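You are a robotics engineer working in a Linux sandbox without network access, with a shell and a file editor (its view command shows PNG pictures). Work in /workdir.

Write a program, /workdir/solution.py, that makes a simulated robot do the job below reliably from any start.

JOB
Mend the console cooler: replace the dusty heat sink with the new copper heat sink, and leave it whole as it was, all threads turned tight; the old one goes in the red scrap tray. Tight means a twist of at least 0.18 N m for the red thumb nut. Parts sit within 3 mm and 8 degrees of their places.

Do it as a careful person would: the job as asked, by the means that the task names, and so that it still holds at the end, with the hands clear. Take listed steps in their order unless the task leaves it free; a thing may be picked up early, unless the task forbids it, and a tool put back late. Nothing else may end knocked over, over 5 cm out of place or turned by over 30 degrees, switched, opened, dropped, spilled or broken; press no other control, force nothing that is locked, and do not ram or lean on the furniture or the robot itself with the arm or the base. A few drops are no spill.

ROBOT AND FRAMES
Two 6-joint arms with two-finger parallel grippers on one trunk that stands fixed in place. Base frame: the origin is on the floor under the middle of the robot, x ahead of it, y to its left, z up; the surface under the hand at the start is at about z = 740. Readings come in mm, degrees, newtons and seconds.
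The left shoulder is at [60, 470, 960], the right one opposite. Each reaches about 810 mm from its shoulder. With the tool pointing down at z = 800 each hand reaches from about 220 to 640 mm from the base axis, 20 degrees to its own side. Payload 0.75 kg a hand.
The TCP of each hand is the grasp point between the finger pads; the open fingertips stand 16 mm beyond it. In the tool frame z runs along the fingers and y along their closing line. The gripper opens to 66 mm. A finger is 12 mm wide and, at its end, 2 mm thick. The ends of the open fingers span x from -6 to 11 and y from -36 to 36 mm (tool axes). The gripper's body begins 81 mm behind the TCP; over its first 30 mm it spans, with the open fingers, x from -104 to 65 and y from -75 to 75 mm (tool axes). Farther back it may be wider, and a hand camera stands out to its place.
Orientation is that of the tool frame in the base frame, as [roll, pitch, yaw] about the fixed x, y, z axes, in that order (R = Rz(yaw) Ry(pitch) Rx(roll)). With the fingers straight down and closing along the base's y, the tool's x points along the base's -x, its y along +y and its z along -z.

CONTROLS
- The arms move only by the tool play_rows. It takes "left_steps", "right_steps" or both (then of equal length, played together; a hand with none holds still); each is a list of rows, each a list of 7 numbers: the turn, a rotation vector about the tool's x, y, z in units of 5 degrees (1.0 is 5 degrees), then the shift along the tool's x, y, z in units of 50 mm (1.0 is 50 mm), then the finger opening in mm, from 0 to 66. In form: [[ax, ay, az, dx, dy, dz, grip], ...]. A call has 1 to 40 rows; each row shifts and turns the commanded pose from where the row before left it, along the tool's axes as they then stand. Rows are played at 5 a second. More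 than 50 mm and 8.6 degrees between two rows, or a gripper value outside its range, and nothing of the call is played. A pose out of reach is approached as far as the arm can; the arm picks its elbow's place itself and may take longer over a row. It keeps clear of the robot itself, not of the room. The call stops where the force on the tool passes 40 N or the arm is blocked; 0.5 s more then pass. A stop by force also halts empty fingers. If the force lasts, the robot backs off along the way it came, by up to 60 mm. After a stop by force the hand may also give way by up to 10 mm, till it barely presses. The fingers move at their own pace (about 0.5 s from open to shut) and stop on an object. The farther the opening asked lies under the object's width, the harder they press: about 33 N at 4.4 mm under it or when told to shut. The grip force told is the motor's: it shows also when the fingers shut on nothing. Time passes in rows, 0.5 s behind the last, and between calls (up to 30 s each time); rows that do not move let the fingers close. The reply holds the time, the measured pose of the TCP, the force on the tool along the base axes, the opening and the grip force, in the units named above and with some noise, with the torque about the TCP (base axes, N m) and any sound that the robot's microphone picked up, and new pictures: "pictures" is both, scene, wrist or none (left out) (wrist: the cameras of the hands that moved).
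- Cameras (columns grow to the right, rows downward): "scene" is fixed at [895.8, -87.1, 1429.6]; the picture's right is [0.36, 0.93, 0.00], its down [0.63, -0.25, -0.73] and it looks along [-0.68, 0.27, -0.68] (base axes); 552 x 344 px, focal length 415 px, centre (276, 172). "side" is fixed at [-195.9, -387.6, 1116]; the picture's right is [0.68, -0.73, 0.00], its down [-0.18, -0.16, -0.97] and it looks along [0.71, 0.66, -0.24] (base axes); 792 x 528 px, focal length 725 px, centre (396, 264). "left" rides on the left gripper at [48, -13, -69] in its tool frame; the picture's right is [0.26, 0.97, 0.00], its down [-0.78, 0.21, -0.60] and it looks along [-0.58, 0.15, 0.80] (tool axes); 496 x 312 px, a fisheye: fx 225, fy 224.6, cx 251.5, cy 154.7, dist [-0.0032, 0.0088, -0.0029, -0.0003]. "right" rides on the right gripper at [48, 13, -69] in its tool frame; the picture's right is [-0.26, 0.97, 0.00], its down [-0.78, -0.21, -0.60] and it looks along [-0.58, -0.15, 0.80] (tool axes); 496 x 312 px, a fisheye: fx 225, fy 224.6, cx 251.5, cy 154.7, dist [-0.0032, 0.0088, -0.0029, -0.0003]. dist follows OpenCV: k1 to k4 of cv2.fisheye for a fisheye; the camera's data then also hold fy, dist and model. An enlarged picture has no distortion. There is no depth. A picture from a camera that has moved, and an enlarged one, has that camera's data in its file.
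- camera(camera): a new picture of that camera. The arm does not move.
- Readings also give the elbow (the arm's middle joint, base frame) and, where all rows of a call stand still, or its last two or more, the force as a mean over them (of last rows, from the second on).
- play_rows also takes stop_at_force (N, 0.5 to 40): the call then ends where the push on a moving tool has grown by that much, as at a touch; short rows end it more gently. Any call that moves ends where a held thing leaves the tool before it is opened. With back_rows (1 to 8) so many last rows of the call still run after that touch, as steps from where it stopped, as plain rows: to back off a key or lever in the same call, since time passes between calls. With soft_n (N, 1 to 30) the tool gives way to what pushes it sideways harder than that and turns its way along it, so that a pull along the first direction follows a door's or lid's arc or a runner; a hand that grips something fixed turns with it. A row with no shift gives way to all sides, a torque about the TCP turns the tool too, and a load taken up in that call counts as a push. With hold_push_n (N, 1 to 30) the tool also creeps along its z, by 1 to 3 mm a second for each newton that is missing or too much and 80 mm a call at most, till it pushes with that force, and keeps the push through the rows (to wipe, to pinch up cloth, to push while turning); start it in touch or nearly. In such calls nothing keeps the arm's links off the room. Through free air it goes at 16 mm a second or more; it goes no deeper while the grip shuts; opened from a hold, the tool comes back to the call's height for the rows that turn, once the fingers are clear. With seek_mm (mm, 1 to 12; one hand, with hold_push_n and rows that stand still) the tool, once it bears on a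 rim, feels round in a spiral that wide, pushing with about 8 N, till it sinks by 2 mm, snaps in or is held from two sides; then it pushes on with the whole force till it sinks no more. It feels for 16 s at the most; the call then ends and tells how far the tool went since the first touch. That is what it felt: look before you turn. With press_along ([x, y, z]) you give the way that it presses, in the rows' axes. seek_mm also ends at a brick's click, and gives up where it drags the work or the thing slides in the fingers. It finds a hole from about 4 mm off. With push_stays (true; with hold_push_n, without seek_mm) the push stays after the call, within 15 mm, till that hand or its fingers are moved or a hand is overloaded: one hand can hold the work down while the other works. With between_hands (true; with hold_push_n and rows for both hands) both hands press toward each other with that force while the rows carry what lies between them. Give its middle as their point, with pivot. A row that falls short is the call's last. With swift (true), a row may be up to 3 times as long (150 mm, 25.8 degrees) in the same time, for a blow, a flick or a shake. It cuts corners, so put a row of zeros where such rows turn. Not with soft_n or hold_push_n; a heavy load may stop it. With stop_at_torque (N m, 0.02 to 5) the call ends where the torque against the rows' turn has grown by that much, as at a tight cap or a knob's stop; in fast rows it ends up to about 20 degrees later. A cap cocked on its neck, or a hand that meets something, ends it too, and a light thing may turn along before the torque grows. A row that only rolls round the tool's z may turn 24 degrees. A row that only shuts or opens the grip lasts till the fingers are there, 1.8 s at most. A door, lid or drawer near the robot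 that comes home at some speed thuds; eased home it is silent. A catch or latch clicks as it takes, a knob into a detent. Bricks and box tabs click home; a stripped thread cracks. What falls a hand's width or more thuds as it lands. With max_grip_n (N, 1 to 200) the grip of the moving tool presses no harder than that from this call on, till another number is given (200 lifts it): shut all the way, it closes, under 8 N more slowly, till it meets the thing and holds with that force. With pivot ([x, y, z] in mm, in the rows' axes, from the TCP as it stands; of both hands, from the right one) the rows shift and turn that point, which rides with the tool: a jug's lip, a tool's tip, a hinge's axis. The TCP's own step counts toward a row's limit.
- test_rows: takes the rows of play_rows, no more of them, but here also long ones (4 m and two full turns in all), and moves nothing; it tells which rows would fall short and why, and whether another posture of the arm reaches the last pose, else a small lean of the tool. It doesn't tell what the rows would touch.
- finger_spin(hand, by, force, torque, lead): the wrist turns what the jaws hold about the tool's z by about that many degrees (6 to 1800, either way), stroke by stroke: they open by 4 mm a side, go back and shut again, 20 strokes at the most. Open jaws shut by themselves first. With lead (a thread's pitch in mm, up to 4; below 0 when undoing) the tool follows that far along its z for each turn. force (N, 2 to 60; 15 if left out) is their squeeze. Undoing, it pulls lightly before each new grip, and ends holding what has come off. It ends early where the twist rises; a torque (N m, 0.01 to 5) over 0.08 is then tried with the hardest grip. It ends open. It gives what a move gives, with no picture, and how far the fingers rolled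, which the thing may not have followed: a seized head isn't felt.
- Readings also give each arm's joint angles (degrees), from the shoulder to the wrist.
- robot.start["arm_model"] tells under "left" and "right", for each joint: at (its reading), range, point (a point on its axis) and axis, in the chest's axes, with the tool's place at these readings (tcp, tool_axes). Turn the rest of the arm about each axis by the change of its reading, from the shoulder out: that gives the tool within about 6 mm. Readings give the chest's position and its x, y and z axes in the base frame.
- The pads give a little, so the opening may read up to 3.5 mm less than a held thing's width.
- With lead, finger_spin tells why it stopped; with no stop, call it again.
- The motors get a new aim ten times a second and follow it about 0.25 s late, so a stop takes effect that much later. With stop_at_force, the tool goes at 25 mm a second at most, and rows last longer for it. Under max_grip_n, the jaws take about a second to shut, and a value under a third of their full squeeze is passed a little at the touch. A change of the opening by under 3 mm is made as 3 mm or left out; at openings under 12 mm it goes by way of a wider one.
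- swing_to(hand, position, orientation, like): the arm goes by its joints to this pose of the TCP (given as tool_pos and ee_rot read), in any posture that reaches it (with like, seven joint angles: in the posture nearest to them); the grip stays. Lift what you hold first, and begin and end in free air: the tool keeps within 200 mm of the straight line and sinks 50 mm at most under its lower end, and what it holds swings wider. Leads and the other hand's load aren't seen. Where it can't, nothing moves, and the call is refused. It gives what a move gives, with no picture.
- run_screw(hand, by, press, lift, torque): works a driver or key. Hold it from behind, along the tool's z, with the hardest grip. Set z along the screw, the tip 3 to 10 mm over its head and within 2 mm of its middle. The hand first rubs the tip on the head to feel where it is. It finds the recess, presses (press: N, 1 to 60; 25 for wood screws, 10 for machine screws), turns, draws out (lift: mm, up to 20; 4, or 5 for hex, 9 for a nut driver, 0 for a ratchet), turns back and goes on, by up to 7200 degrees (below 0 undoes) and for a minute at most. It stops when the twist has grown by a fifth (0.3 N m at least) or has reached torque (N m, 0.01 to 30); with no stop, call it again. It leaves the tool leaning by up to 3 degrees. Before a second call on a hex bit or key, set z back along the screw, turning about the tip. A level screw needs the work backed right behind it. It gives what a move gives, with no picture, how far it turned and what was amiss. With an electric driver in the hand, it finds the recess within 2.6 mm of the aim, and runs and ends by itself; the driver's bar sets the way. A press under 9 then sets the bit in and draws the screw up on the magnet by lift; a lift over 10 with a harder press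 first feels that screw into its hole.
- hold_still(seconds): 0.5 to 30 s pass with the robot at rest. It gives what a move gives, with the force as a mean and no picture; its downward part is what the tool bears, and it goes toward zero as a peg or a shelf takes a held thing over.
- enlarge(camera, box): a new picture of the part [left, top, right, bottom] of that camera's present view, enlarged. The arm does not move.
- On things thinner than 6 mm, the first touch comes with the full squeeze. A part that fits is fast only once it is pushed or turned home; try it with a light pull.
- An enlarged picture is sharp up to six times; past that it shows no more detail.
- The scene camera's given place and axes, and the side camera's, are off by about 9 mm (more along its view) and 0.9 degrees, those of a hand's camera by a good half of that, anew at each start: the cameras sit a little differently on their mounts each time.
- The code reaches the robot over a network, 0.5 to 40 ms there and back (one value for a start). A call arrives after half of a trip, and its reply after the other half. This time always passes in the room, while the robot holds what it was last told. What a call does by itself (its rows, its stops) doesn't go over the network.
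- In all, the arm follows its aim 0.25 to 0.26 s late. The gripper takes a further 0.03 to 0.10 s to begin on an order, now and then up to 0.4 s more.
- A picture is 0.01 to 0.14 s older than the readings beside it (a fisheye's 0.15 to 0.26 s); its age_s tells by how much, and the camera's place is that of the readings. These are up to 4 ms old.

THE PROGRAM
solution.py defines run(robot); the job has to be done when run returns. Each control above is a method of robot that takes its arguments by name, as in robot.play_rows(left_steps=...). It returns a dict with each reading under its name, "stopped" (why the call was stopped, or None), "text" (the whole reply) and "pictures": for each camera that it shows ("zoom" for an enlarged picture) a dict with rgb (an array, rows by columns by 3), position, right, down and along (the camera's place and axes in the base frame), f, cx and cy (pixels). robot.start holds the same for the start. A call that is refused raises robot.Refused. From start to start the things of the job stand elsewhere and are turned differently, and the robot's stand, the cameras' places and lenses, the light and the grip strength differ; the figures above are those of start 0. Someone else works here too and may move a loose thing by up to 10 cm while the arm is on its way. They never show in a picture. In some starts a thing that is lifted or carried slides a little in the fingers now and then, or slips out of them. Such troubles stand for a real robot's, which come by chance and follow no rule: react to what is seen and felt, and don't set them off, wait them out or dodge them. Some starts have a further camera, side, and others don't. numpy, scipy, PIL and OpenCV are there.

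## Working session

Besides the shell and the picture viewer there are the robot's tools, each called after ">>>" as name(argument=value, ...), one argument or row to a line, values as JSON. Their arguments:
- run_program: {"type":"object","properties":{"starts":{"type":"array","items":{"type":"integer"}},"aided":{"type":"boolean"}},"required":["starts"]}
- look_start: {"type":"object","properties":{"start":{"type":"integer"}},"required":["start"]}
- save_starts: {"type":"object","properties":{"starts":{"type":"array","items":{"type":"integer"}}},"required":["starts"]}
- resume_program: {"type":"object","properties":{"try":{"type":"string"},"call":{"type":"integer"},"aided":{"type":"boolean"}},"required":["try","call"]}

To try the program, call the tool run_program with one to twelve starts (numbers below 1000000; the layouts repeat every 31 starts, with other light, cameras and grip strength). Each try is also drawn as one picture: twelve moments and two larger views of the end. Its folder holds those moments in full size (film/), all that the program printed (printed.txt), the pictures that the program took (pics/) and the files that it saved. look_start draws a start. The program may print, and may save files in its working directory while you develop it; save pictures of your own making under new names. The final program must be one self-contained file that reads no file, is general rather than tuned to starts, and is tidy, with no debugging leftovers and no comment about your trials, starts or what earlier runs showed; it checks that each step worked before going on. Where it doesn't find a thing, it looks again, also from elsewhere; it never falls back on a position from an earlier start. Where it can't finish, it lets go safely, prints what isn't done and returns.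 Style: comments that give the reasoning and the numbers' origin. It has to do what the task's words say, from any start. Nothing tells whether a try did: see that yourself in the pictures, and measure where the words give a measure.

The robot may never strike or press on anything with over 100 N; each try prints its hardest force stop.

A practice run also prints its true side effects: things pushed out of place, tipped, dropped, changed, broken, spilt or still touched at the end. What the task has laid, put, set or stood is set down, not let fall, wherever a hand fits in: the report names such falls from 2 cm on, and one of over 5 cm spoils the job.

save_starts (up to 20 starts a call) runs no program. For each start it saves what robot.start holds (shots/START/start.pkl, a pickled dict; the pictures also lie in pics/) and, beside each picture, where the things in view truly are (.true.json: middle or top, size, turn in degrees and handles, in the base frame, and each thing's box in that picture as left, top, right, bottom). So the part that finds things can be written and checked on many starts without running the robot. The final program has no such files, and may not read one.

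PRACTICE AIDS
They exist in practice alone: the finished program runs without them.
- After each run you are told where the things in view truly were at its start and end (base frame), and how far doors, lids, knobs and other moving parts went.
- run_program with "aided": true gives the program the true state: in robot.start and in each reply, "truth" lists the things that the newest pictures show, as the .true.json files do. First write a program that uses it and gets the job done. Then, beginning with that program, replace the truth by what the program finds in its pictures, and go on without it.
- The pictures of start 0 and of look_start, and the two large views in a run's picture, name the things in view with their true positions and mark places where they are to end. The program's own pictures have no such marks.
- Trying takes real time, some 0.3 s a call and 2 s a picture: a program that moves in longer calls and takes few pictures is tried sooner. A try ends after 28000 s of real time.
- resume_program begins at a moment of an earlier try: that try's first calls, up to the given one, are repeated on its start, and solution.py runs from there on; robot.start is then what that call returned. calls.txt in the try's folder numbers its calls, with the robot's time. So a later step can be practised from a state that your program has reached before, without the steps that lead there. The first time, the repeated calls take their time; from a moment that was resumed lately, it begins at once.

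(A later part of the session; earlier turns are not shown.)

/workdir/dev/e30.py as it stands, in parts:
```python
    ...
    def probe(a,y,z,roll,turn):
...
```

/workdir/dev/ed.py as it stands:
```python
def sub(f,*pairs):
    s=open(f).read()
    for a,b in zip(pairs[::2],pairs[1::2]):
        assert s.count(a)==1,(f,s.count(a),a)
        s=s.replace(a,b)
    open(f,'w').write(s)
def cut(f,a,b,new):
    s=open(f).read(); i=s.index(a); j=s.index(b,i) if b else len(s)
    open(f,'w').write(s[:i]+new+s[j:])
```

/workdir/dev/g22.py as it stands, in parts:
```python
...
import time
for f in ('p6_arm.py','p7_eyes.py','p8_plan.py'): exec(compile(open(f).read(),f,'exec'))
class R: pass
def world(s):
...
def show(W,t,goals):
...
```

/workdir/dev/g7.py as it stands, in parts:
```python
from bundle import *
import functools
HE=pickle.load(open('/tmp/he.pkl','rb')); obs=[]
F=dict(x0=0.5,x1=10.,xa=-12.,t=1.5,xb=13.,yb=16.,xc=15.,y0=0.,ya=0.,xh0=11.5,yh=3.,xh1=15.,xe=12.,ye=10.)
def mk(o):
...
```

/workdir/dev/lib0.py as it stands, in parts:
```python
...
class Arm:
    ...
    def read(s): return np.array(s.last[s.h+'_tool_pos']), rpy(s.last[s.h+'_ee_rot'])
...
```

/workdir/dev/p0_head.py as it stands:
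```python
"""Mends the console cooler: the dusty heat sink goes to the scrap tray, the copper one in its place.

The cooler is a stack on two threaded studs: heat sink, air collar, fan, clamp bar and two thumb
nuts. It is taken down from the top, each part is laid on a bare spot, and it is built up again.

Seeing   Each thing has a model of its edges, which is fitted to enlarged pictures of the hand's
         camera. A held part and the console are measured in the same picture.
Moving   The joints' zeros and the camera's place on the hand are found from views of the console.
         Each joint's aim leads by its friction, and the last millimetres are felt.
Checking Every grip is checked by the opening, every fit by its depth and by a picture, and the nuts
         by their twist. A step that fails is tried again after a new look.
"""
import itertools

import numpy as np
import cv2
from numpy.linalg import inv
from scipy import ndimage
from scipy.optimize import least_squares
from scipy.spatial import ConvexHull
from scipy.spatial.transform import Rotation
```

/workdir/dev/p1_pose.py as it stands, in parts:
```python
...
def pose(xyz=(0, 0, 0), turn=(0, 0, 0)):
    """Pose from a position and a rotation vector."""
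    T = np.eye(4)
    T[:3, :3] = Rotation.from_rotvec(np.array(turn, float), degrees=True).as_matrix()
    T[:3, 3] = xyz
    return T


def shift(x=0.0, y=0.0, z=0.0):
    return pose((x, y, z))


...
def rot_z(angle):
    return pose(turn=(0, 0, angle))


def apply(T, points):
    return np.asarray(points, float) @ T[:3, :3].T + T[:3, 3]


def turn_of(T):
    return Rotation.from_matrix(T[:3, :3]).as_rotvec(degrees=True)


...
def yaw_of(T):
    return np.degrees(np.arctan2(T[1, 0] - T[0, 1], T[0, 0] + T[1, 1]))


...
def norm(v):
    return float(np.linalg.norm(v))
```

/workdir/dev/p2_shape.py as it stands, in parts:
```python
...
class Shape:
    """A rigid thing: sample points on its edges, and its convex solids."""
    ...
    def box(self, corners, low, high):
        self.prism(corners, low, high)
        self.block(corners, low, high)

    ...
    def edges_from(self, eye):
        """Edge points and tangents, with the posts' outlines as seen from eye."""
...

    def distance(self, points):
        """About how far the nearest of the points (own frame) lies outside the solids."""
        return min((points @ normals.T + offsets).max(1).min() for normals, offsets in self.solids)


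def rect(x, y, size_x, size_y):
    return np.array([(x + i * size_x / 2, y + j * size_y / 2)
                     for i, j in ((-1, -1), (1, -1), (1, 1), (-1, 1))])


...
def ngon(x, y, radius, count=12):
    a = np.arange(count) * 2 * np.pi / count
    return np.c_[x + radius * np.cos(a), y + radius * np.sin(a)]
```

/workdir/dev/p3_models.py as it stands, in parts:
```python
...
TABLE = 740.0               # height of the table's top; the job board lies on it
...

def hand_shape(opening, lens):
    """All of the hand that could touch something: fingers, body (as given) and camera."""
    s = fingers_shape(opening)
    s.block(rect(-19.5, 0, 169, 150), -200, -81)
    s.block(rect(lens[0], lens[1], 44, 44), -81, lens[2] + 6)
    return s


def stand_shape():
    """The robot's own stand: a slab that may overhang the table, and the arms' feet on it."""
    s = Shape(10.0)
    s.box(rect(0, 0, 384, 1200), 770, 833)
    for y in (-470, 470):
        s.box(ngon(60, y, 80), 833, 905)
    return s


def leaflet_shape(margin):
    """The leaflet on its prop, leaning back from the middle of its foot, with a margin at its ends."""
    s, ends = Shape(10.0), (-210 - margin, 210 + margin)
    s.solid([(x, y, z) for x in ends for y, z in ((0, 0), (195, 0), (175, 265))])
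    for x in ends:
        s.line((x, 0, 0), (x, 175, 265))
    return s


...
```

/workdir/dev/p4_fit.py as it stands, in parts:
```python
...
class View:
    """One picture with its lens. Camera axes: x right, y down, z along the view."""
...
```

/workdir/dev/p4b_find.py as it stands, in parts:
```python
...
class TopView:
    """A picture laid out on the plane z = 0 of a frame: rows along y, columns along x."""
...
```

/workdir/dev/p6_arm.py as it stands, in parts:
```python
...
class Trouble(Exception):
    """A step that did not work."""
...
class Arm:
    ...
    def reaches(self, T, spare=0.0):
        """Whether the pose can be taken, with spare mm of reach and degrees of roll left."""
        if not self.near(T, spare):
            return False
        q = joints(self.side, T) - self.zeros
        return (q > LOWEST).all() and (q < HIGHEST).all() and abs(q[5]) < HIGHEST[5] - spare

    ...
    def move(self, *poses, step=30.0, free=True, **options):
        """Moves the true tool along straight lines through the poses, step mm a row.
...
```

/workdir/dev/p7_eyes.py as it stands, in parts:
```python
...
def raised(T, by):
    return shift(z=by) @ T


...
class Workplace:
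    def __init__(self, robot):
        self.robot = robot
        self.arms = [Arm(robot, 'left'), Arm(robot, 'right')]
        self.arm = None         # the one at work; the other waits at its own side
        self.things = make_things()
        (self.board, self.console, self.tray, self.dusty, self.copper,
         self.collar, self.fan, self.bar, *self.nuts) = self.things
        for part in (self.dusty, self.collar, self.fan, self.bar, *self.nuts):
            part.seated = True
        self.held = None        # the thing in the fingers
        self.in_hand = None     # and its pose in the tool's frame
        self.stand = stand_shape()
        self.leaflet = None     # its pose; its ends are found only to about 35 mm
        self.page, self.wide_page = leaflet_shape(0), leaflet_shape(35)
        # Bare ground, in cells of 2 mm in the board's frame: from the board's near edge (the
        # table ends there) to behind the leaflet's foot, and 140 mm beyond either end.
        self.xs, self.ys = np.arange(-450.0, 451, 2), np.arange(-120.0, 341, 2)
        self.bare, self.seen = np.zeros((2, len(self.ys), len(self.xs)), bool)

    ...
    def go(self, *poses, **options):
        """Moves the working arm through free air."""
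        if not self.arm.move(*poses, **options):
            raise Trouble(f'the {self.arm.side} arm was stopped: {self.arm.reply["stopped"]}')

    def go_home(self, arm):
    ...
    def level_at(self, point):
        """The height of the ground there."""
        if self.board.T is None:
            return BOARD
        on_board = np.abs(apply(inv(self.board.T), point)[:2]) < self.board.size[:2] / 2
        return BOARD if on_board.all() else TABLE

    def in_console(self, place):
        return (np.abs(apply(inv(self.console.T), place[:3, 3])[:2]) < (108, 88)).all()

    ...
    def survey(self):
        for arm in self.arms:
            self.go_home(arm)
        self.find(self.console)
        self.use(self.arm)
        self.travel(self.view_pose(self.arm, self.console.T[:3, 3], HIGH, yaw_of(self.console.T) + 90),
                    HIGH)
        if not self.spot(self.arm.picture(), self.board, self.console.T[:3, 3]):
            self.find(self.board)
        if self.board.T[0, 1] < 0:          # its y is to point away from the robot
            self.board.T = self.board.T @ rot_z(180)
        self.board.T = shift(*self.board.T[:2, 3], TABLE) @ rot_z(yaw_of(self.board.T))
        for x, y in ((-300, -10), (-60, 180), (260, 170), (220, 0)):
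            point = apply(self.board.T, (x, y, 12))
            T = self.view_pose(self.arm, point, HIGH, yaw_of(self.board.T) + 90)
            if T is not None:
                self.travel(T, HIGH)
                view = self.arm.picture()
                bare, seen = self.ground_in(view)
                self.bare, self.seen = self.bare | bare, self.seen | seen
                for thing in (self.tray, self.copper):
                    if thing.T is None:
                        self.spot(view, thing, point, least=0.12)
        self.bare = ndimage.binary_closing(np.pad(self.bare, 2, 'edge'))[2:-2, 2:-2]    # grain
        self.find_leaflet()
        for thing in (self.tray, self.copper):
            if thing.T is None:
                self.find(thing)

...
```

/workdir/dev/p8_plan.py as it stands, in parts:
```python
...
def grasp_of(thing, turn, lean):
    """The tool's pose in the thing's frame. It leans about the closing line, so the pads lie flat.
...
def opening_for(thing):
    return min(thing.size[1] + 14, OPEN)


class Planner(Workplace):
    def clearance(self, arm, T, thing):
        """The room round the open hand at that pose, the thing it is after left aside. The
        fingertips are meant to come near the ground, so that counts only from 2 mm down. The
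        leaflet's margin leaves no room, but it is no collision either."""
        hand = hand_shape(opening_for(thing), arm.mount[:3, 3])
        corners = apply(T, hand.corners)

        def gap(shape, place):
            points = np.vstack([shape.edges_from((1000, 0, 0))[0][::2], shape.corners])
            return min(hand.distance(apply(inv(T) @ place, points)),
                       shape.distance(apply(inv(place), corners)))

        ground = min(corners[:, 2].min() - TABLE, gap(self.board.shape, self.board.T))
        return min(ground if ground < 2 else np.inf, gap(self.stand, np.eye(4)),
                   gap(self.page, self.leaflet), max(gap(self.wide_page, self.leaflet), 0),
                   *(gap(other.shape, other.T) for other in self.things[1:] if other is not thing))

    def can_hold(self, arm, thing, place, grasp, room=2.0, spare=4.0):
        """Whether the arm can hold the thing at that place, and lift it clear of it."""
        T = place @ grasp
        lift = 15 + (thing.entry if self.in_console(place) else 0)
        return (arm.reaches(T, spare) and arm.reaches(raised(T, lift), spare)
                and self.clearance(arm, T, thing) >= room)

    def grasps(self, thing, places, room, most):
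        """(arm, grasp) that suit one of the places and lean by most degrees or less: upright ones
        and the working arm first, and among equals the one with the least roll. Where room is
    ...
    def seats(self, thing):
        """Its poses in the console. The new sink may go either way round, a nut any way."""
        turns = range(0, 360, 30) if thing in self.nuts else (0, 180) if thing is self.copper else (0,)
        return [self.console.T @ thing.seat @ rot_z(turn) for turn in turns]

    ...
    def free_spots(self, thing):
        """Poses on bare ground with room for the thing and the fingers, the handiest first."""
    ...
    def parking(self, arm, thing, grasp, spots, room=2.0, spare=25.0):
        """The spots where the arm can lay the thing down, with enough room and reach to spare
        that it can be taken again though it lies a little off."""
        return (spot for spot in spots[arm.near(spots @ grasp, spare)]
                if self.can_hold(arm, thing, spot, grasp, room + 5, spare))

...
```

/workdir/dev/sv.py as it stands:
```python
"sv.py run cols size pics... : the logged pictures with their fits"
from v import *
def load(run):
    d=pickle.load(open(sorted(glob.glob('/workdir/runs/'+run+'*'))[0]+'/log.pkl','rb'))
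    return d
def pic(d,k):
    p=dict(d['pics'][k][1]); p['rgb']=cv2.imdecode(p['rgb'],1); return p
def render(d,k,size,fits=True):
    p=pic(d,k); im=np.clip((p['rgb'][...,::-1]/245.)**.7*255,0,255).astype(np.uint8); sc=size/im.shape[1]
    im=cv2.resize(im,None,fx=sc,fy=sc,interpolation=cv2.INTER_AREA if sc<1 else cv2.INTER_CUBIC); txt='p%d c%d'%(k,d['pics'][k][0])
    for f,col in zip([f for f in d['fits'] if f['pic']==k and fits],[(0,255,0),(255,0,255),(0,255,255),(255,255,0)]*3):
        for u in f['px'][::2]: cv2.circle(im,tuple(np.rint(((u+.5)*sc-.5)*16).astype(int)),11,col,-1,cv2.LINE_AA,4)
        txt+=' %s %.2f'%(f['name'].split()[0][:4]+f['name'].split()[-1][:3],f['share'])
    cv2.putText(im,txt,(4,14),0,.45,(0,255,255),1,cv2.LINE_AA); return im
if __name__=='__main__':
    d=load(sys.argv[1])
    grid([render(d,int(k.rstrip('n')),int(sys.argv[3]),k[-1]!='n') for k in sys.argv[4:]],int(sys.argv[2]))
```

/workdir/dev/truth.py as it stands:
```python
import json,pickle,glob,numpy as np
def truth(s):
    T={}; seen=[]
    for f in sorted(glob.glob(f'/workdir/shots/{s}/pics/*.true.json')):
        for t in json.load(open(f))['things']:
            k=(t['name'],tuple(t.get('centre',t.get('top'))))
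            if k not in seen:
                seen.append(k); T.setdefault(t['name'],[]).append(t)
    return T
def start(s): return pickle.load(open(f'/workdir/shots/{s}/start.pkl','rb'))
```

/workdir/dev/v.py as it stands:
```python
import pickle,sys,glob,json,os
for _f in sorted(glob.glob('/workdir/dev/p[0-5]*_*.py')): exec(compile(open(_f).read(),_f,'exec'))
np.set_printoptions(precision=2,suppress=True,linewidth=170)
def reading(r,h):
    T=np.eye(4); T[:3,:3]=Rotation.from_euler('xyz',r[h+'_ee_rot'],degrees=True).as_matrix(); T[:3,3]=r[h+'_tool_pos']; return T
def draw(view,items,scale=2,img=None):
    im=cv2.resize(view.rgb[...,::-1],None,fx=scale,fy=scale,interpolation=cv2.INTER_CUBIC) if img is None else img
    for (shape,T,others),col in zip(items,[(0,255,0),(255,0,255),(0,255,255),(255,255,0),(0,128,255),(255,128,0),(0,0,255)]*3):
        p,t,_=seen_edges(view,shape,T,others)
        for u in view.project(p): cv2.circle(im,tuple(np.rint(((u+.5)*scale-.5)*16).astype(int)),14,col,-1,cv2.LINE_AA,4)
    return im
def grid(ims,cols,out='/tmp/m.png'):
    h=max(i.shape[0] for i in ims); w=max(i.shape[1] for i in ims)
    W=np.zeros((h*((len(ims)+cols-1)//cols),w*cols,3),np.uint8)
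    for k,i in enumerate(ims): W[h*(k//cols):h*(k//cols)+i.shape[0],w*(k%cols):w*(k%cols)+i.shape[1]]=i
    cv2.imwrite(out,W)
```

```bash
cd /workdir/dev; cat > g31.py <<'E'
exec(open("off.py").read())
import re,collections
P=pickle.load(open('/workdir/runs/048_start130/probe.pkl','rb'))
print(collections.Counter(re.sub(r'[\d.]+','N',p[-1])[:130] for p in P).most_common(12))
D=[]
for side,y,z,roll,turn,B,t in P:
    m=re.search(r"row 4 \(row 4: the arm would meet the robot's body; short by ([\d.]+) mm and ([\d.]+)",t)
    D.append((side,y,z,roll,turn,B,float(m[1])+170 if m else (170 if 'fall short' not in t or 'no row' in t else np.nan)))
hand=hand_shape(40,(52,13,-72)); stand=stand_shape()
def gap(T):
    pts=np.vstack([stand.edges_from((1000,0,0))[0],stand.corners])
    return min(hand.distance(apply(inv(T),pts)),stand.distance(apply(T,hand.corners)))
k=0
for y in (-560,-470,-400,-300):
    for z in (770,795,830,870,910):
        row=D[k:k+11]; k+=11; g=[]
        for d in row:
            T=d[5].copy(); T[0,3]=d[6]; g.append(gap(T) if d[6]>170 else np.nan)
        print(y,z,' '.join('%4.0f'%d[6] for d in row),' | ',' '.join('%4.0f'%x for x in g))
E
python3 g31.py
```

```text
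[("right hand would fall short: row N (row N: the arm would meet the robot's body; short by N mm and N degrees; no clear posture reac", 519), ('every row is in reach', 281), ("left hand would fall short: row N (row N: the arm would meet the robot's body; short by N mm and N degrees; no clear posture reach", 118), ("right hand would fall short: row N (row N: the arm can't take that pose from this posture; short by N mm and N degrees; no clear p", 1), ("right hand would fall short: row N, N (row N: the arm can't take that pose from this posture; short by N mm and N degrees; no clea", 1)]
-560 770  243  237  240  231  216  223  239  235  242  231  252  |    -1    1    1    0    3   -4    1   -2    6    7    7
-560 795  236  236  235  222  210  218  233  232  237  225  238  |    -6   -0   -4   -4   -2   -4   -4   -4    1    1   -4
-560 830  219  219  217  217  197  202  216  217  215  214  197  |     1   -3   -3    1   -4   -7   -2   -3   -3    2   -3
-560 870  170  184  193  197  177  170  170  184  192  196  180  |   nan   21   21   21   21  nan  nan   21   21   21   21
-560 910  170  170  170  175  170  170  170  170  170  170  170  |   nan  nan  nan   32  nan  nan  nan  nan  nan  nan  nan
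-470 770  267  243  241  240  228  231  225  240  243  240  268  |     3    3    5    1   -1    3   -4    1    7    1    4
-470 795  255  240  240  236  225  226  218  239  241  237  259  |    -9    1    4   -3   -4   12   -7    0    4   -2   -5
-470 830  220  226  225  226  213  205  216  225  225  225  219  |     6    6    3    2   -7   -6    2    1    3    5    6
-470 870  200  212  211  208  194  180  197  210  211  209  197  |    21   21   21   16   19   21   21   17   21   21   21
-470 910  182  191  192  189  178  170  182  191  191  188  177  |    27   24   23   14   16  nan   19   16   22   22   23
-400 770  257  234  240  238  236  225  209  233  239  237  244  |     6    7    4    0   -1    1   -7   -0   -0    0   -9
-400 795  245  228  235  235  228  220  200  225  235  233  232  |    -6    1   -1   -3   -4   -4  -14   -4   -4   -4  -18
-400 830  200  219  217  220  212  202  196  217  218  220  213  |    -3    5   -3   -2   -3   -5   -7   -1   -4   -2   -4
-400 870  183  197  199  198  170  170  183  197  198  197  176  |    21   21   21   21  nan  nan   20   20   21   21   21
-400 910  170  174  179  176  170  170  170  176  179  170  170  |   nan   23   28   23  nan  nan  nan   23   28  nan  nan
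-300 770  215  218  237  241  238  236  213  219  238  238  239  |    -2   -0    6    4   -1    1   -6   -3    2   -1    2
-300 795  209  211  231  237  232  228  203  208  231  234  235  |    -4   -4    0    0   -4   -4   -4   -4   -4   -4   -2
-300 830  192  193  210  219  218  214  193  197  212  217  218  |    -7   -7   -2   -3   -4   -4  -12   -9   -3   -4   -4
-300 870  170  170  170  170  170  170  170  170  170  170  170  |   nan  nan  nan  nan  nan  nan  nan  nan  nan  nan  nan
-300 910  170  170  170  170  170  170  170  170  170  170  170  |   nan  nan  nan  nan  nan  nan  nan  nan  nan  nan  nan
```

```bash
cd /workdir/dev; cat >> g31.py <<'E'
print()
def stand_of(dx,low,r,top):
    s=Shape(10.0); s.box(rect(0,0,384+2*dx,1200+2*dx),770-low,833+dx)
    for y in (-470,470): s.box(ngon(60,y,r),833,top)
    return s
def gap2(s,T,side,op=40):
    hand=hand_shape(op,(52,13 if side=='right' else -13,-72))
    pts=np.vstack([s.edges_from((1000,0,0))[0][::2],s.corners])
    return min(hand.distance(apply(inv(T),pts)),s.distance(apply(T,hand.corners)))
B=[d for d in D if d[6]>171]
for par in ((0,0,80,905),(0,0,100,925),(10,10,110,935),(12,10,115,945),(15,10,115,945)):
    s=stand_of(*par); g=[]
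    for d in B:
        T=d[5].copy(); T[0,3]=d[6]; g.append(gap2(s,T,d[0]))
    g=np.array(g); print(par,np.percentile(g,[1,10,50,90,97,99,100]).round(1))
for i in np.argsort(-g)[:10]: print(B[i][0],np.round(B[i][1:4]),np.round(B[i][4]),B[i][6],g[i].round(1))
E
python3 g31.py | tail -16
```

```text
(0, 0, 80, 905) [-17.6  -6.8  -0.2  21.   26.6  29.   36.5]
(0, 0, 100, 925) [-33.  -17.1  -2.6   7.8  12.5  15.2  18.3]
(10, 10, 110, 935) [-41.6 -24.8 -11.5  -1.5   5.    8.6  10.8]
(12, 10, 115, 945) [-45.1 -31.9 -14.7  -4.3   0.2   3.7   8.8]
(15, 10, 115, 945) [-45.1 -32.  -16.6  -5.1  -0.1   3.7   5.8]
right [-654.  796. -101.] [0. 0. 0.] 212.0 5.8
right [-560  870  150] [0 0 0] 180.0 4.8
left [577. 877.  79.] [ 0. -1.  0.] 179.0 4.5
right [-560  870  120] [0 0 0] 196.0 4.2
left [ 505.  871. -101.] [0. 0. 0.] 216.0 4.1
right [-410.  872.  110.] [  0. -24.   0.] 200.0 3.9
right [-560  870 -120] [0 0 0] 184.0 3.8
left [ 378.  870. -103.] [0. 0. 0.] 190.0 3.5
left [526. 876.  92.] [0. 0. 0.] 209.0 3.3
right [-554.  872. -111.] [0. 0. 0.] 193.0 3.2
```

```bash
cd /workdir/dev; cat > t1.py <<'E'
exec(open('ed.py').read())
cut('p3_models.py','def stand_shape(','def leaflet_shape(','''def stand_shape(margin):
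    """The robot's own stand: a slab that may overhang the table, and the arms' feet on it."""
    s = Shape(10.0)
    s.box(rect(0, 0, 384 + 2 * margin, 1200 + 2 * margin), 770 - margin, 833 + margin)
    for y in (-470, 470):
        s.box(ngon(60, y, 100 + margin), 833, 930 + margin)
    return s


''')
sub('p7_eyes.py','''        self.stand = stand_shape()
''','''        # The robot keeps the hand off its stand; as test_rows tells, by up to 15 mm more than the shapes.
        self.stand, self.wide_stand = stand_shape(0), stand_shape(15)
        self.balked = []        # poses that the robot would not go to all the same
''','''        if not self.arm.move(*poses, **options):
            raise Trouble(f'the {self.arm.side} arm was stopped: {self.arm.reply["stopped"]}')
''','''        if self.arm.move(*poses, **options):
            return
        if self.arm.reply['stopped']:
            raise Trouble(f'the {self.arm.side} arm was {self.arm.reply["stopped"]}')
        self.balked.append(poses[-1])
        raise Trouble(f'the {self.arm.side} arm fell short')
''')
sub('p8_plan.py','gap(self.stand, np.eye(4))','gap(self.wide_stand, np.eye(4))',
'''        return (arm.reaches(T, spare) and arm.reaches(raised(T, lift), spare)
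                and self.clearance(arm, T, thing) >= room)
''','''        return (arm.reaches(T, spare) and arm.reaches(raised(T, lift), spare)
                and not any(norm(T[:2, 3] - other[:2, 3]) < 12 and norm(turn_of(inv(other) @ T)) < 10
                            for other in self.balked)
                and self.clearance(arm, T, thing) >= room)
''')
E
python3 t1.py; sed -i 's/; W.fixtures[^;]*$//' g22.py; cat g22.py; grep -B8 -A12 "cannot be set down" ../runs/045_start131/log.txt | grep -v "lift miss" | cut -c1-200
```

```text
"offline: plans for all layouts, with the bare map drawn from the truth"
from v import *
from truth import *
import time
for f in ('p6_arm.py','p7_eyes.py','p8_plan.py'): exec(compile(open(f).read(),f,'exec'))
class R: pass
def world(s):
    T=truth(s); r=R(); r.start=start(s); W=Planner(r)
    def P(n,z): t=T[n][0]; return pose((*t['centre'][:2],z),(0,0,t['yaw']))
    W.board.T=P('beige job board',740); W.place(W.console,P('clamp bar',752)); W.tray.T=P('red scrap tray',752); W.copper.T=P('copper heat sink',752)
    cu=T['copper heat sink'][0]
    if cu['tilt']>3: W.copper.T=shift(*cu['centre'])@rot_z(yaw_of(W.board.T))@rot_x(-cu['tilt'])@rot_z(cu['yaw']-yaw_of(W.board.T))@shift(z=-16)
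    W.leaflet=(P('console cooler leaflet',740) if 'console cooler leaflet' in T else W.board.T@shift(0,290))@shift(0,-96)
    x,y=np.meshgrid(W.xs,W.ys); p=apply(W.board.T,np.stack([x,y,0*x],-1)); l=apply(inv(W.leaflet),p)
    edge=np.abs(np.maximum(np.abs(x)-310,np.abs(y)-120))<6
    W.bare=~edge&(p[...,0]>200)&~((l[...,1]>-5)&(np.abs(l[...,0])<225))&(x<400)
    for t,m in ((W.console,12),(W.tray,12),(W.copper,14)): W.bare&=~(np.abs(apply(inv(t.T),p)[...,:2])<t.size[:2]/2+m).all(-1)
    W.arm=min(W.arms,key=lambda a:norm(SHOULDER[a.side]-W.console.T[:3,3])); W.arm.calibrated=True
    for a in W.arms: a.mount[:3,3]=(46,a.mount[1,3],-60)
    return W
def show(W,t,goals):
    out=''
    for k in range(3):
        try: arm,g,P,fin=W.plan(t,goals() if goals else None)
        except Trouble: return out+'FAIL'
        lean=180-tilt_of(g); b=apply(inv(W.board.T),P[:3,3]); 
        out+='%s%d'%(arm.side[0],round(lean))+('' if goals and fin else '(%d,%d)'%(b[0],b[1]))+('' if fin else '>')
        if W.clearance(arm,t.T@g,t)<2 or W.clearance(arm,P@g,t)<2: out+='!'
        t.T=P; t.seated=False; W.arm=arm; arm.calibrated=True
        if fin: return out
    return out+"LOOP"
if __name__=='__main__':
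  for s in map(int,sys.argv[1:] or range(31)):
    W=world(s); t0=time.time(); o=[]
    for t in (W.collar,W.dusty,W.bar,W.fan,*W.nuts):
        try: t.spot=next(W.parking(W.arm,t,grasp_of(t,0,0),W.free_spots(t)))
        except StopIteration: o.append('nospot '+t.name)
    for t in (*W.nuts,W.bar,W.fan,W.collar): o.append(show(W,t,None))
    o.append('| tray '+show(W,W.dusty,W.tray_places)); W.dusty.spot=None
    o.append('| cu '+show(W,W.copper,lambda:W.seats(W.copper))+' |')
    for t in (W.collar,W.fan,W.bar,*W.nuts): o.append(show(W,t,lambda:W.seats(t)))
    print(s,' '.join(o),'%.0fs'%(time.time()-t0),flush=True)
 357   521   lower None 2:2.6(1.1,0.9)2 0:0.6(0.5,1.4)3
 359   524   grip 53.6 18.3 [2.8, 3.0, 1.0] [ 395.5 -121.   805.9]
 367   537   held p46 dusty heat sink 0.80 874 moved [ 0.5  0.1  1.3  0.2  1.7 -0.2]
 369   538   fit p47 scrap tray 0.97 28 moved [ 0.2  0.5  0.1 -0.2 -0.5 -0. ]
 369   538 RECOVER the dusty heat sink cannot be set down as planned | console 386 -127 801 y-125 t0; copper 297 -288 768 y-96 t0; collar 313 -472 750 y48 t0; fan 262 -360 759 y-117 t0; bar 274 -564 7
 371   542   plan dusty heat sink right lean 29 [557.  -9. 756.] 63 True
 376   554   held p48 dusty heat sink 0.79 874 moved [ 0.  -0.1  0.  -0.1 -0.1  0. ]
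 378   556   fit p49 scrap tray 0.97 22 moved [-0.2  0.3  0.1  0.1 -0.1 -0.2]
 384   563   lower None 37:35.3(-1.4,1.5)1 29:29.0(-1.4,0.8)2 21:20.6(0.7,-1.1)0 13:17.9(0.6,1.1)2 5:4.3(-3.3,-2.0)1
 389   568   lower -1.7 2:2.6(-0.8,-0.4)2 -1:-1.0(0.1,-0.1)2 -4:-1.9(1.5,1.1)4 -7:-1.7(1.4,1.5)3 -10:-1.7(1.5,1.4)-1
 393   571   fit p50 scrap tray 0.98 84 moved [ 0.3 -0.2  0.1  0.  -0.1 -0. ]
 395   572   fit p51 dusty heat sink 0.79 891 moved [-0.4  0.3  0.3  0.3  1.1  0.1]
 395   572 STEP fit the copper heat sink
 395   572   plan copper heat sink right lean 0 [ 390. -130.  770.] -125 True
 399   582   fit p52 copper heat sink 0.86 967 moved [-0.7  1.2  0.7  0.3 -0.1  0.1]
 402   586   fit p53 copper heat sink 0.84 967 moved [ 0.2 -0.2 -0.2  0.  -0.1 -0. ]
```

```bash
cd /workdir/dev; (timeout 560 python3 g22.py 1 3 5 6 7 8 10 17 25 30 18 0 2 4 9 11 > /tmp/a.txt 2>&1 &) ; timeout 560 python3 g22.py 12 13 14 15 16 19 20 21 22 23 24 26 27 28 29 > /tmp/b.txt 2>&1; sleep 20; cat /tmp/a.txt /tmp/b.txt
```

```text
1 nospot air collar r0(198,168) r0(-81,-95) r0(-33,152) r0(70,160) r27(-225,-55) | tray r30 | cu r0 | r27 r0 r0 r0 r0 28s
3 r0(94,96) r0(118,-47) r0(-41,160) r0(70,160) r0(166,-7) | tray r0(294,184)>r33 | cu r0 | r0 r0 r0 r0 r0 7s
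5 r0(-162,144) r0(22,199) r0(69,159) r0(349,279) r0(-89,199) | tray r15 | cu r0 | r0 r0 r0 r0 r0 12s
6 r0(262,200) r0(-121,56) r0(181,248) r0(-97,168) r0(14,176) | tray r30 | cu r6 | r0 r0 r0 r0 r0 6s
7 r0(53,152) r0(366,280) r0(-42,152) r6(230,80) r0(278,200) | tray r27 | cu r0 | r0 r0 r0 r0 r0 13s
8 r0(-114,96) r0(133,80) r0(29,160) r0(141,168) r0(277,216) | tray r30 | cu r0 | r0 r0 r0 r0 r0 5s
12 l0(-354,-79) l0(-338,160) l0(-121,160) l0(-362,80) l0(-226,-64) | tray l0 | cu r6 | l0 l0 l0 l0 l0 5s
13 l0(-209,159) l0(-354,-72) l0(-106,159) l0(-361,0) l0(-314,175) | tray l0 | cu l9 | l0 l0 l0 l0 l0 5s
14 l0(-122,159) l0(-153,80) l0(-345,-8) l0(-393,104) l0(-297,175) | tray l0 | cu r6 | l0 l0 l0 l0 l0 5s
15 l0(-274,-48) l0(-346,-96) l0(-362,136) l0(-386,208) l0(-370,0) | tray l0 | cu r15 | l0 l0 l0 l0 l0 5s
16 l0(-354,96) l3(-354,248) l0(-138,160) l0(-362,24) l0(-330,176) | tray l0 | cu r6 | l0 l0 l0 l0 l3 7s
19 l0(-146,152) l0(-362,216) l0(-298,160) l0(-370,96) l0(-370,-7) | tray l0 | cu r18 | l0 l0 l0 l0 l0 5s
20 l0(-401,24) l3(-146,160) l0(-346,23) l0(-385,-80) l0(-322,176) | tray l0 | cu r0 | l0 l0 l0 l0 l3 5s
21 l0(-386,-72) l3(-130,143) l0(-346,15) l0(-338,159) l0(-226,-64) | tray l0 | cu r0 | l0 l0 l0 l0 l3 5s
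22 l0(-306,167) l0(-258,167) l0(-106,159) l0(-146,24) l0(-186,-56) | tray l0 | cu r0 | l0 l0 l0 l0 l0 5s
23 l0(-266,-48) l0(-114,96) l0(-346,-8) l0(-362,104) l0(-170,-72) | tray l0 | cu r6 | l0 l0 l0 l0 l0 5s
24 l0(-218,159) l0(-346,71) l0(-82,159) l0(-314,175) l0(-202,-56) | tray l0 | cu r9 | l0 l0 l0 l0 l0 5s
26 l0(-49,96) l0(-114,88) l0(-346,-16) l0(-153,24) l0(-185,-56) | tray l0 | cu r12 | l0 l0 l0 l0 l0 6s
27 r0(118,160) r0(350,80) r0(262,-24) r0(358,0) r0(190,-23) | tray l0 | cu r0 | r0 r0 r0 r0 r0 5s
28 l0(-154,40) l3(-346,96) l0(-346,-8) l0(-290,176) l0(-210,-64) | tray l0 | cu r3 | l0 l0 l0 l0 l3 5s
29 l0(-346,-8) l3(-346,56) l0(-266,159) l0(-146,40) l0(-210,-64) | tray l0 | cu r0 | l0 l0 l0 l0 l3 5s
```

```bash
sleep 45; cat /tmp/a.txt | tail -n +7; cd /workdir/runs; grep -h "  plan" 045_start125/log.txt | cut -c1-120; cat /workdir/dev/bm.py
```

```text
10 nospot air collar r0(142,159) r0(294,312) r0(46,152) r0(-138,160) r27(-233,-56) | tray r21 | cu r0 | r21 r0 r0 r0 r0 69s
 122   202   plan first thumb nut right lean 0 [ 418. -287.  740.] -47 True
 211   338   plan second thumb nut right lean 0 [ 300. -244.  752.] -62 True
 243   378   plan clamp bar right lean 0 [ 488. -210.  740.] -137 True
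 275   415   plan fan right lean 0 [ 336. -386.  740.] -47 True
 307   452   plan air collar right lean 0 [ 258. -525.  740.] -92 True
 341   497   plan dusty heat sink right lean 30 [572.  -1. 755.] -138 True
 379   540   plan copper heat sink right lean 0 [ 396. -117.  771.] 40 True
 415   580   plan air collar right lean 0 [ 397. -118.  803.] -140 True
 459   629   plan fan right lean 0 [ 397. -118.  815.] -140 True
 471   650   plan fan right lean 0 [ 397. -118.  815.] -140 True
 507   690   plan clamp bar right lean 0 [ 397. -118.  829.] -140 True
 550   733   plan first thumb nut right lean 0 [433. -87. 839.] -50 True
 662   880   plan second thumb nut right lean 0 [ 360. -149.  839.] -80 True
"bm.py runs: bare maps with the leaflet as noted (green) and true (red), spots (blue)"
from off import *
ims=[]
for run in sys.argv[1:]:
    dd=sorted(glob.glob('/workdir/runs/'+run+'*'))[0]; S=pickle.load(open(dd+'/states.pkl','rb')); s=S['take off the first thumb nut'][1]
    im=cv2.cvtColor((s['bare']*200).astype(np.uint8),cv2.COLOR_GRAY2BGR); B=inv(s['things'][0][0])
    def poly(T,pts,col):
        p=apply(B@T,pts)[:,:2]; cv2.polylines(im,[np.int32((p-(-450,-120))/2)],True,col,1)
    poly(s['leaflet'],[(-215,0,0),(215,0,0),(215,195,0),(-215,195,0)],(0,255,0))
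    L=pickle.load(open(dd+'/log.pkl','rb'))['log']
    for l in L[:60]:
        t=l['out'].get('truth') or []; t=t['things'] if isinstance(t,dict) else t
        x=[x for x in t if 'leaflet' in x['name']]
        if x: poly(pose(x[0]['centre'],(0,0,x[0]['yaw']))@shift(0,-96),[(-215,0,0),(215,0,0),(215,195,0),(-215,195,0)],(0,0,255)); break
    for t,v in zip(make_things(),s['things']):
        c=[(*c,0) for c in rect(0,0,*t.size[:2])]
        if v[2] is not None: poly(v[2],c,(255,100,0))
        if not v[1]: poly(v[0],c,(0,200,255))
    im=im[::-1].copy(); cv2.putText(im,run,(4,14),0,.45,(0,255,255),1,cv2.LINE_AA); ims.append(im)
grid(ims,3)
```

```bash
cd /workdir/dev; cat /tmp/a.txt | tail -n +8; python3 bm.py 045_start125 045_start130 045_start131 043_start17 043_start25 043_start7; python3 -c "
import cv2; im=cv2.imread('/tmp/m.png'); print(im.shape)"
```

```text
(462, 1353, 3)
```

View /tmp/m.png

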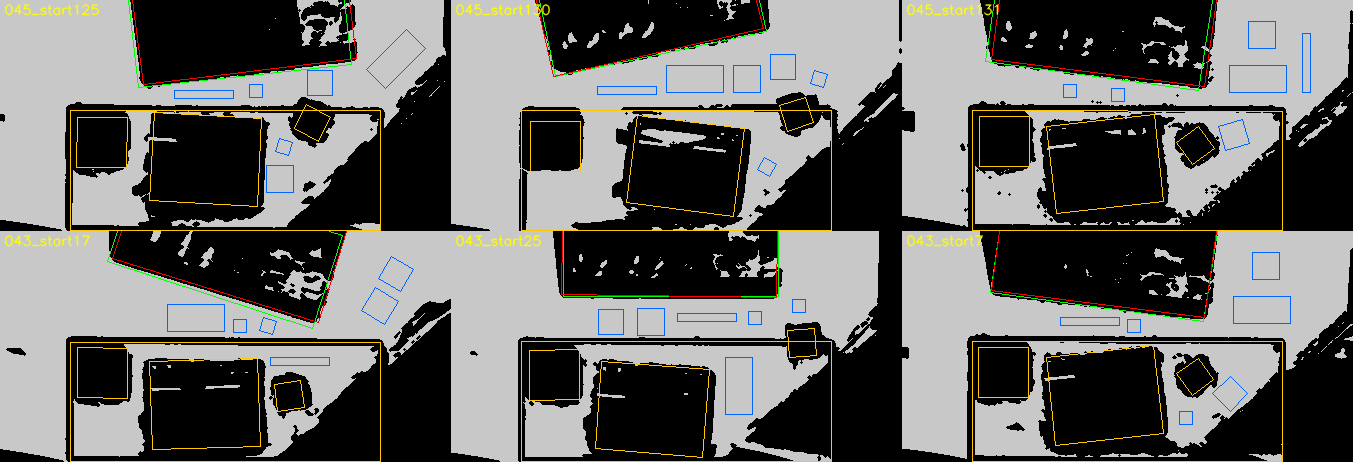

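View /workdir/runs/044_start125/film.png

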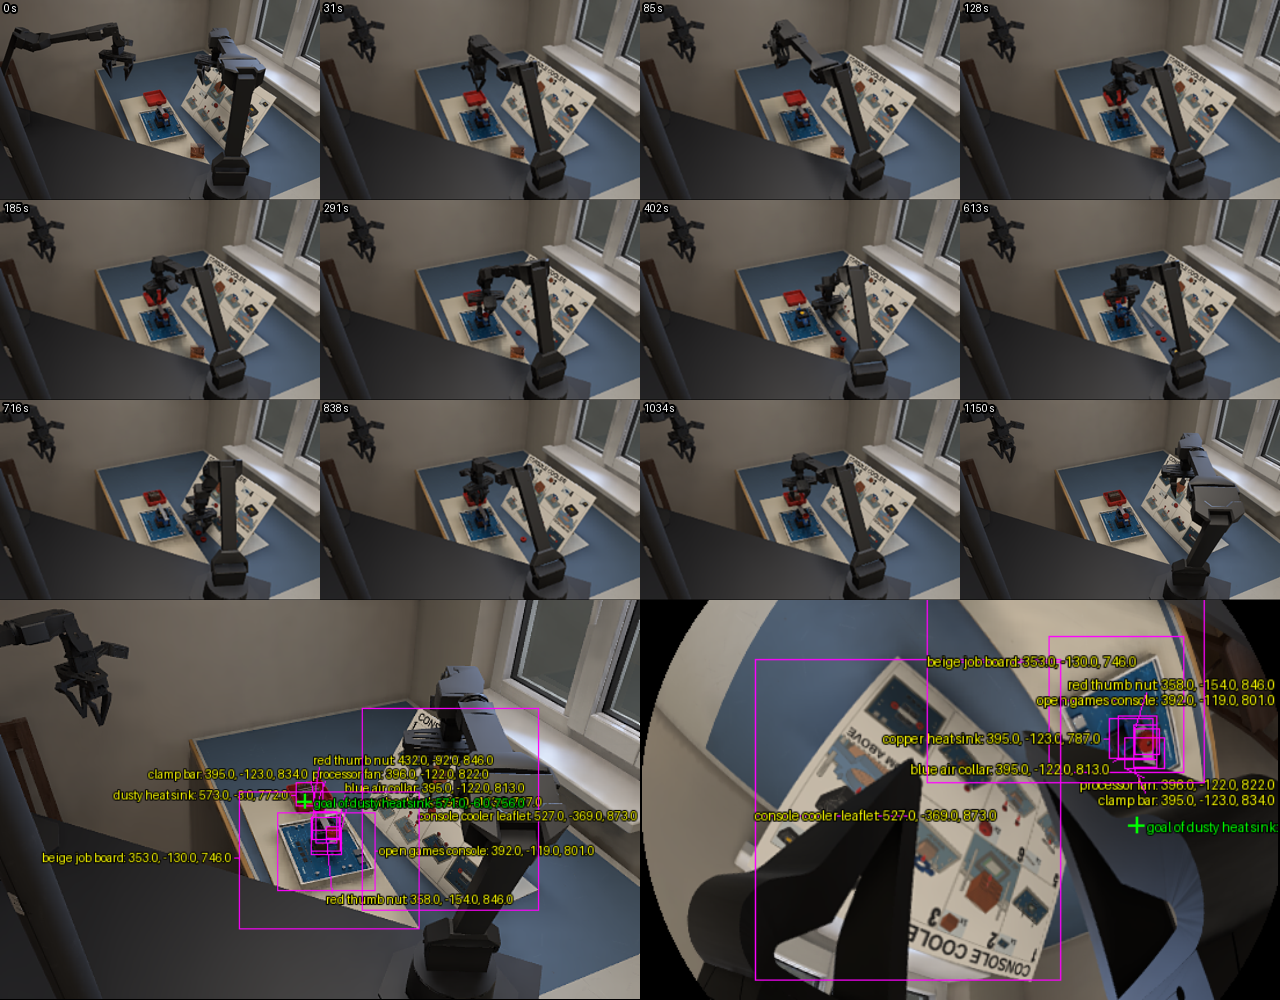

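```bash
cd /workdir/dev; pkill -f g22.py; cat > t1.py <<'E'
exec(open('ed.py').read())
sub('p0_head.py','import itertools\n','import functools\nimport itertools\n')
sub('p2_shape.py','''    def distance(self, points):''','''    @functools.cached_property
    def probes(self):
        """Points all over the finished shape, with which it is tested against another."""
        return np.vstack([self.edges_from((1000, 0, 0))[0][::2], self.corners])

    def distance(self, points):''')
sub('p3_models.py','def hand_shape(opening, lens):','@functools.lru_cache\ndef hand_shape(opening, lens):')
cut('p8_plan.py','    def clearance(','    def can_hold(','''    def gaps(self, arm, T, thing):
        """The room between the open hand at that pose and each thing but the one it is after."""
        hand = hand_shape(opening_for(thing), tuple(arm.mount[:3, 3].round()))
        corners, to_hand = apply(T, hand.corners), inv(T)

        def gap(shape, place):
            return min(hand.distance(apply(to_hand @ place, shape.probes)),
                       shape.distance(apply(inv(place), corners)))

        yield gap(self.wide_stand, np.eye(4))
        yield max(gap(self.wide_page, self.leaflet), 0)     # no room, but no collision either
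        yield gap(self.page, self.leaflet)
        yield from (gap(other.shape, other.T) for other in self.things[1:] if other is not thing)
        ground = min(corners[:, 2].min() - TABLE, gap(self.board.shape, self.board.T))
        if ground < 2:      # the fingertips are meant to come near it
            yield ground

''')
sub('p8_plan.py','and self.clearance(arm, T, thing) >= room)','and all(gap >= room for gap in self.gaps(arm, T, thing)))')
sub('p7_eyes.py','np.arange(-120.0, 341, 2)','np.arange(-120.0, 441, 2)','(260, 170), (220, 0)','(280, 220), (220, 0)')
s=open('g22.py').read().replace("W.clearance(arm,t.T@g,t)<2 or W.clearance(arm,P@g,t)<2","min(*W.gaps(arm,t.T@g,t),*W.gaps(arm,P@g,t))<2").replace("(x<400)","(x<420)"); open('g22.py','w').write(s)
E
python3 t1.py; grep -n "^import\|exec" v.py sv.py | head; sed -i '1a import functools' v.py sv.py;  (timeout 400 python3 g22.py 1 3 5 6 7 > /tmp/a.txt 2>&1 &) ; timeout 400 python3 g22.py 8 10 17 25 30 18 > /tmp/b.txt 2>&1; cat /tmp/a.txt /tmp/b.txt
```

```text
v.py:1:import pickle,sys,glob,json,os
v.py:2:for _f in sorted(glob.glob('/workdir/dev/p[0-5]*_*.py')): exec(compile(open(_f).read(),_f,'exec'))
1 r0(198,168) r0(-81,-95) r0(-33,152) r0(70,160) r0(366,336) | tray r30 | cu r0 | r0 r0 r0 r0 r0 7s
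3 r0(94,96) r0(118,-47) r0(-41,160) r0(70,160) r0(166,-7) | tray r0(294,184)>r33 | cu r0 | r0 r0 r0 r0 r0 9s
5 r0(-162,144) r0(22,199) r0(69,159) r0(349,279) r0(-89,199) | tray r15 | cu r0 | r0 r0 r0 r0 r0 9s
6 r0(262,200) r0(-121,56) r0(181,248) r0(-97,168) r0(14,176) | tray r30 | cu r6 | r0 r0 r0 r0 r0 7s
7 r0(53,152) r0(342,352) r0(-42,152) r0(366,280) r0(278,208) | tray r27 | cu r0 | r0 r0 r0 r0 r0 7s
8 r0(-114,96) r0(133,80) r0(29,160) r0(141,168) r0(277,216) | tray r30 | cu r0 | r0 r0 r0 r0 r0 7s
10 r0(142,159) r0(293,408) r0(46,152) r0(-138,160) r0(294,312) | tray r21 | cu r0 | r0 r0 r0 r0 r0 8s
17 r0(110,79) r0(70,143) r0(350,279) r0(350,391) r0(-121,175) | tray r21 | cu r0 | r0 r0 r0 r0 r0 9s
25 r0(102,88) r0(270,207) r0(86,160) r0(-145,167) r0(-49,168) | tray r15 | cu r21 | r0 r0 r0 r0 r0 7s
30 r0(254,160) r0(270,48) r0(142,168) r0(342,152) r0(5,168) | tray r15(-146,-56)>l27 | cu r0 | r0 r0 r0 r0 r0 10s
18 l0(-346,-79) l12(-354,160) l0(-154,40) l0(-370,88) l0(-194,-63) | tray l0 | cu r30 | l0 l0 l0 l0 l12 8s
```

```bash
cd /workdir/dev; cat > g32.py <<'E'
from v import *
from truth import *
ims=[]
for s in (1,3,5,6,7,8,10,17,25,30,0,18):
    T=truth(s); st=start(s); t=T['beige job board'][0]; B=pose((*t['centre'][:2],740),(0,0,t['yaw']))
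    name='side' if 'side' in st['pictures'] and s!=0 else 'scene'
    best=None
    for name in st['pictures']:
        if name in('left','right'): continue
        v=View(st['pictures'][name]); v.pose=v.told
        top=TopView(v,B,np.arange(-700,800,4.),np.arange(-200,800,4.))
        n=top.seen[150:,225:].sum()
        if best is None or n>best[0]: best=(n,top,name)
    top=best[1]; im=(top.rgb*top.seen[...,None]).clip(0,255).astype(np.uint8)[...,::-1].copy()
    cv2.rectangle(im,((-450+700)//4,(-120+200)//4),((450+700)//4,(440+200)//4),(0,255,0),1)
    im=im[::-1].copy(); cv2.putText(im,'%d %s'%(s,best[2]),(4,14),0,.5,(0,255,255),1); ims.append(im)
cv2.imwrite('/tmp/m.png',np.vstack([np.hstack(ims[k:k+4]) for k in (0,4,8)]))
E
python3 g32.py
```

```text
(no output)
```

View /tmp/m.png

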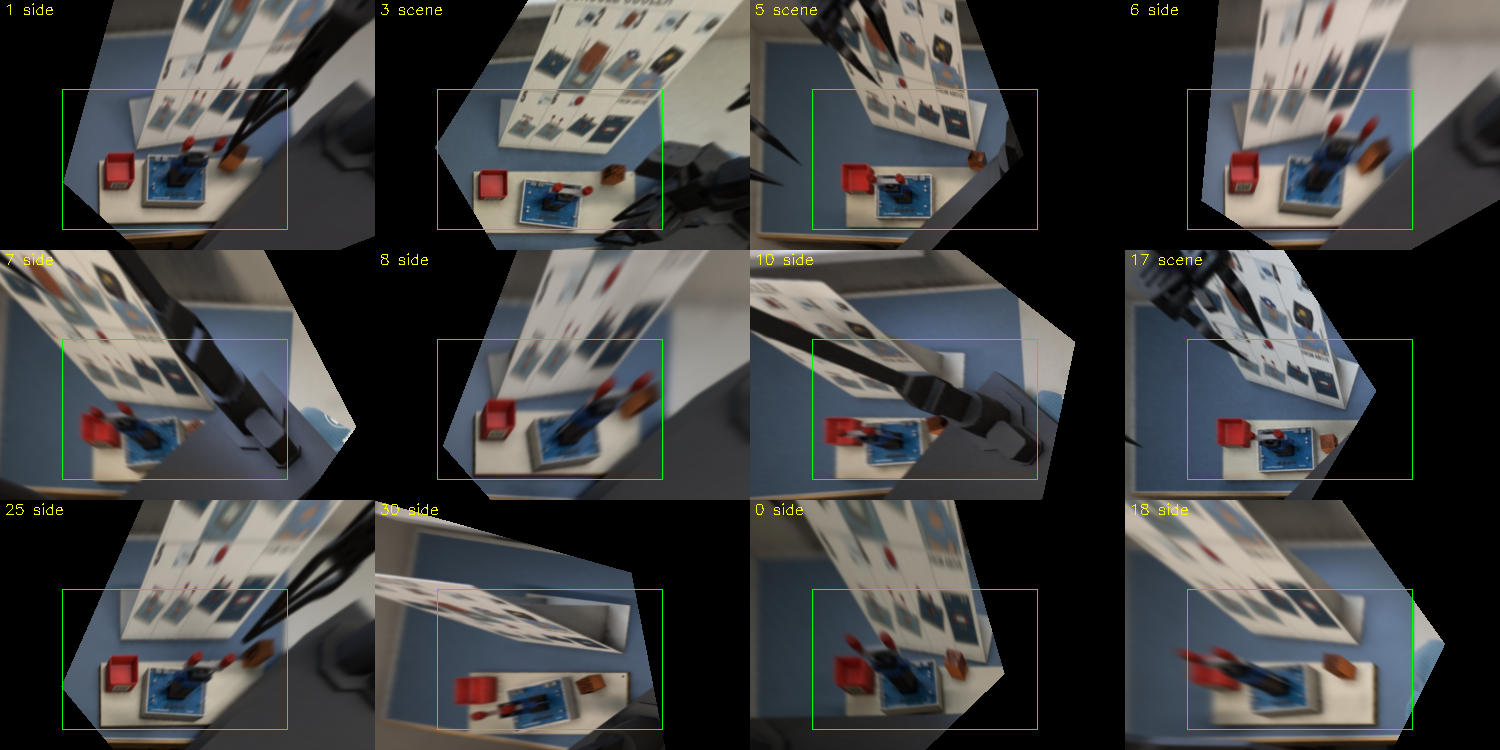

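```bash
cd /workdir/dev; sed -i 's/np.arange(-120.0, 441, 2)/np.arange(-120.0, 401, 2)/' p7_eyes.py; cat > g33.py <<'E'
import sys
args=sys.argv[1:]; src=open('g22.py').read().split("if __name__")[0]; exec(src)
rnd=np.random.default_rng(int(args[0])); n=0; bad=0
for s in map(int,args):
    W=world(s)
    for t in (W.collar,W.dusty,W.bar,W.fan,*W.nuts):
        t.spot=next(W.parking(W.arm,t,grasp_of(t,0,0),W.free_spots(t)),None)
        if t.spot is None: print(s,'nospot',t.name)
    for t in (*W.nuts,W.bar,W.fan,W.collar): show(W,t,None)
    show(W,W.dusty,W.tray_places); res=[]
    for t in (W.copper,W.collar,W.fan,W.bar,*W.nuts):
        T0=t.T; arm0=W.arm
        for k in range(3):
            for _ in range(200):
                a=rnd.uniform(0,2*np.pi); d=rnd.uniform(40,100); T=shift(T0[0,3]+d*np.cos(a),T0[1,3]+d*np.sin(a),0)@rot_z(yaw_of(T0)+rnd.uniform(-25,25))
                c=apply(T,[(*c,0) for c in rect(0,0,*t.size[:2]+16)]); lv={W.level_at(x) for x in c}
                if len(lv)>1 or c[:,0].min()<200: continue
                T[2,3]=lv.pop(); b=apply(inv(W.board.T),c); l=apply(inv(W.leaflet),c)
                if b[:,1].min()<-125 or b[:,0].max()>430 or ((np.abs(l[:,0])<212)&(l[:,1]>0)).any(): continue
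                P=apply(T,t.shape.probes)
                if min(o.shape.distance(apply(inv(o.T),P)) for o in W.things[1:] if o is not t)<8 or W.in_console(T): continue
                break
            else: continue
            t.T=T; W.arm=arm0; r=show(W,t,lambda:W.seats(t)); n+=1
            if 'FAIL' in r or 'LOOP' in r:
                bad+=1; res.append('%s:%s@(%d,%d) leaf(%d,%d)'%(t.name[:6],r,*T[:2,3],*apply(inv(W.leaflet),T[:3,3])[:2]))
            elif '!' in r: res.append(r)
        t.T=T0; W.arm=arm0; show(W,t,lambda:W.seats(t))
    print(s,bad,n,res,flush=True)
E
(timeout 570 python3 g33.py 1 3 5 6 7 0 2 > /tmp/a.txt 2>&1 &) ; timeout 570 python3 g33.py 8 10 17 25 30 18 13 > /tmp/b.txt 2>&1; cat /tmp/a.txt /tmp/b.txt
```

```text
1 0 18 ['r21!', 'r21!', 'r0!']
3 0 36 ['r21!']
5 1 54 ['copper:FAIL@(300,-502) leaf(254,22)', 'r0!', 'r15!', 'r9!', 'r0!']
6 1 72 ['r6!']
7 1 90 ['r21!', 'r18!', 'r21!', 'r24!', 'r21!']
0 1 108 []
2 1 126 ['r21!', 'r0!', 'r15!']
8 0 18 []
10 1 36 ['r6!', 'r6!', 'r27!', 'r12!', 'r6!', 'first :FAIL@(335,-455) leaf(237,42)']
17 2 54 ['r15!', 'clamp :FAIL@(275,-512) leaf(306,61)']
25 2 69 ['r3!']
30 2 87 ['r27!', 'r0!']
18 3 105 ['clamp :FAIL@(432,185) leaf(-128,-222)']
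13 4 123 ['clamp :FAIL@(561,112) leaf(7,-18)']
```

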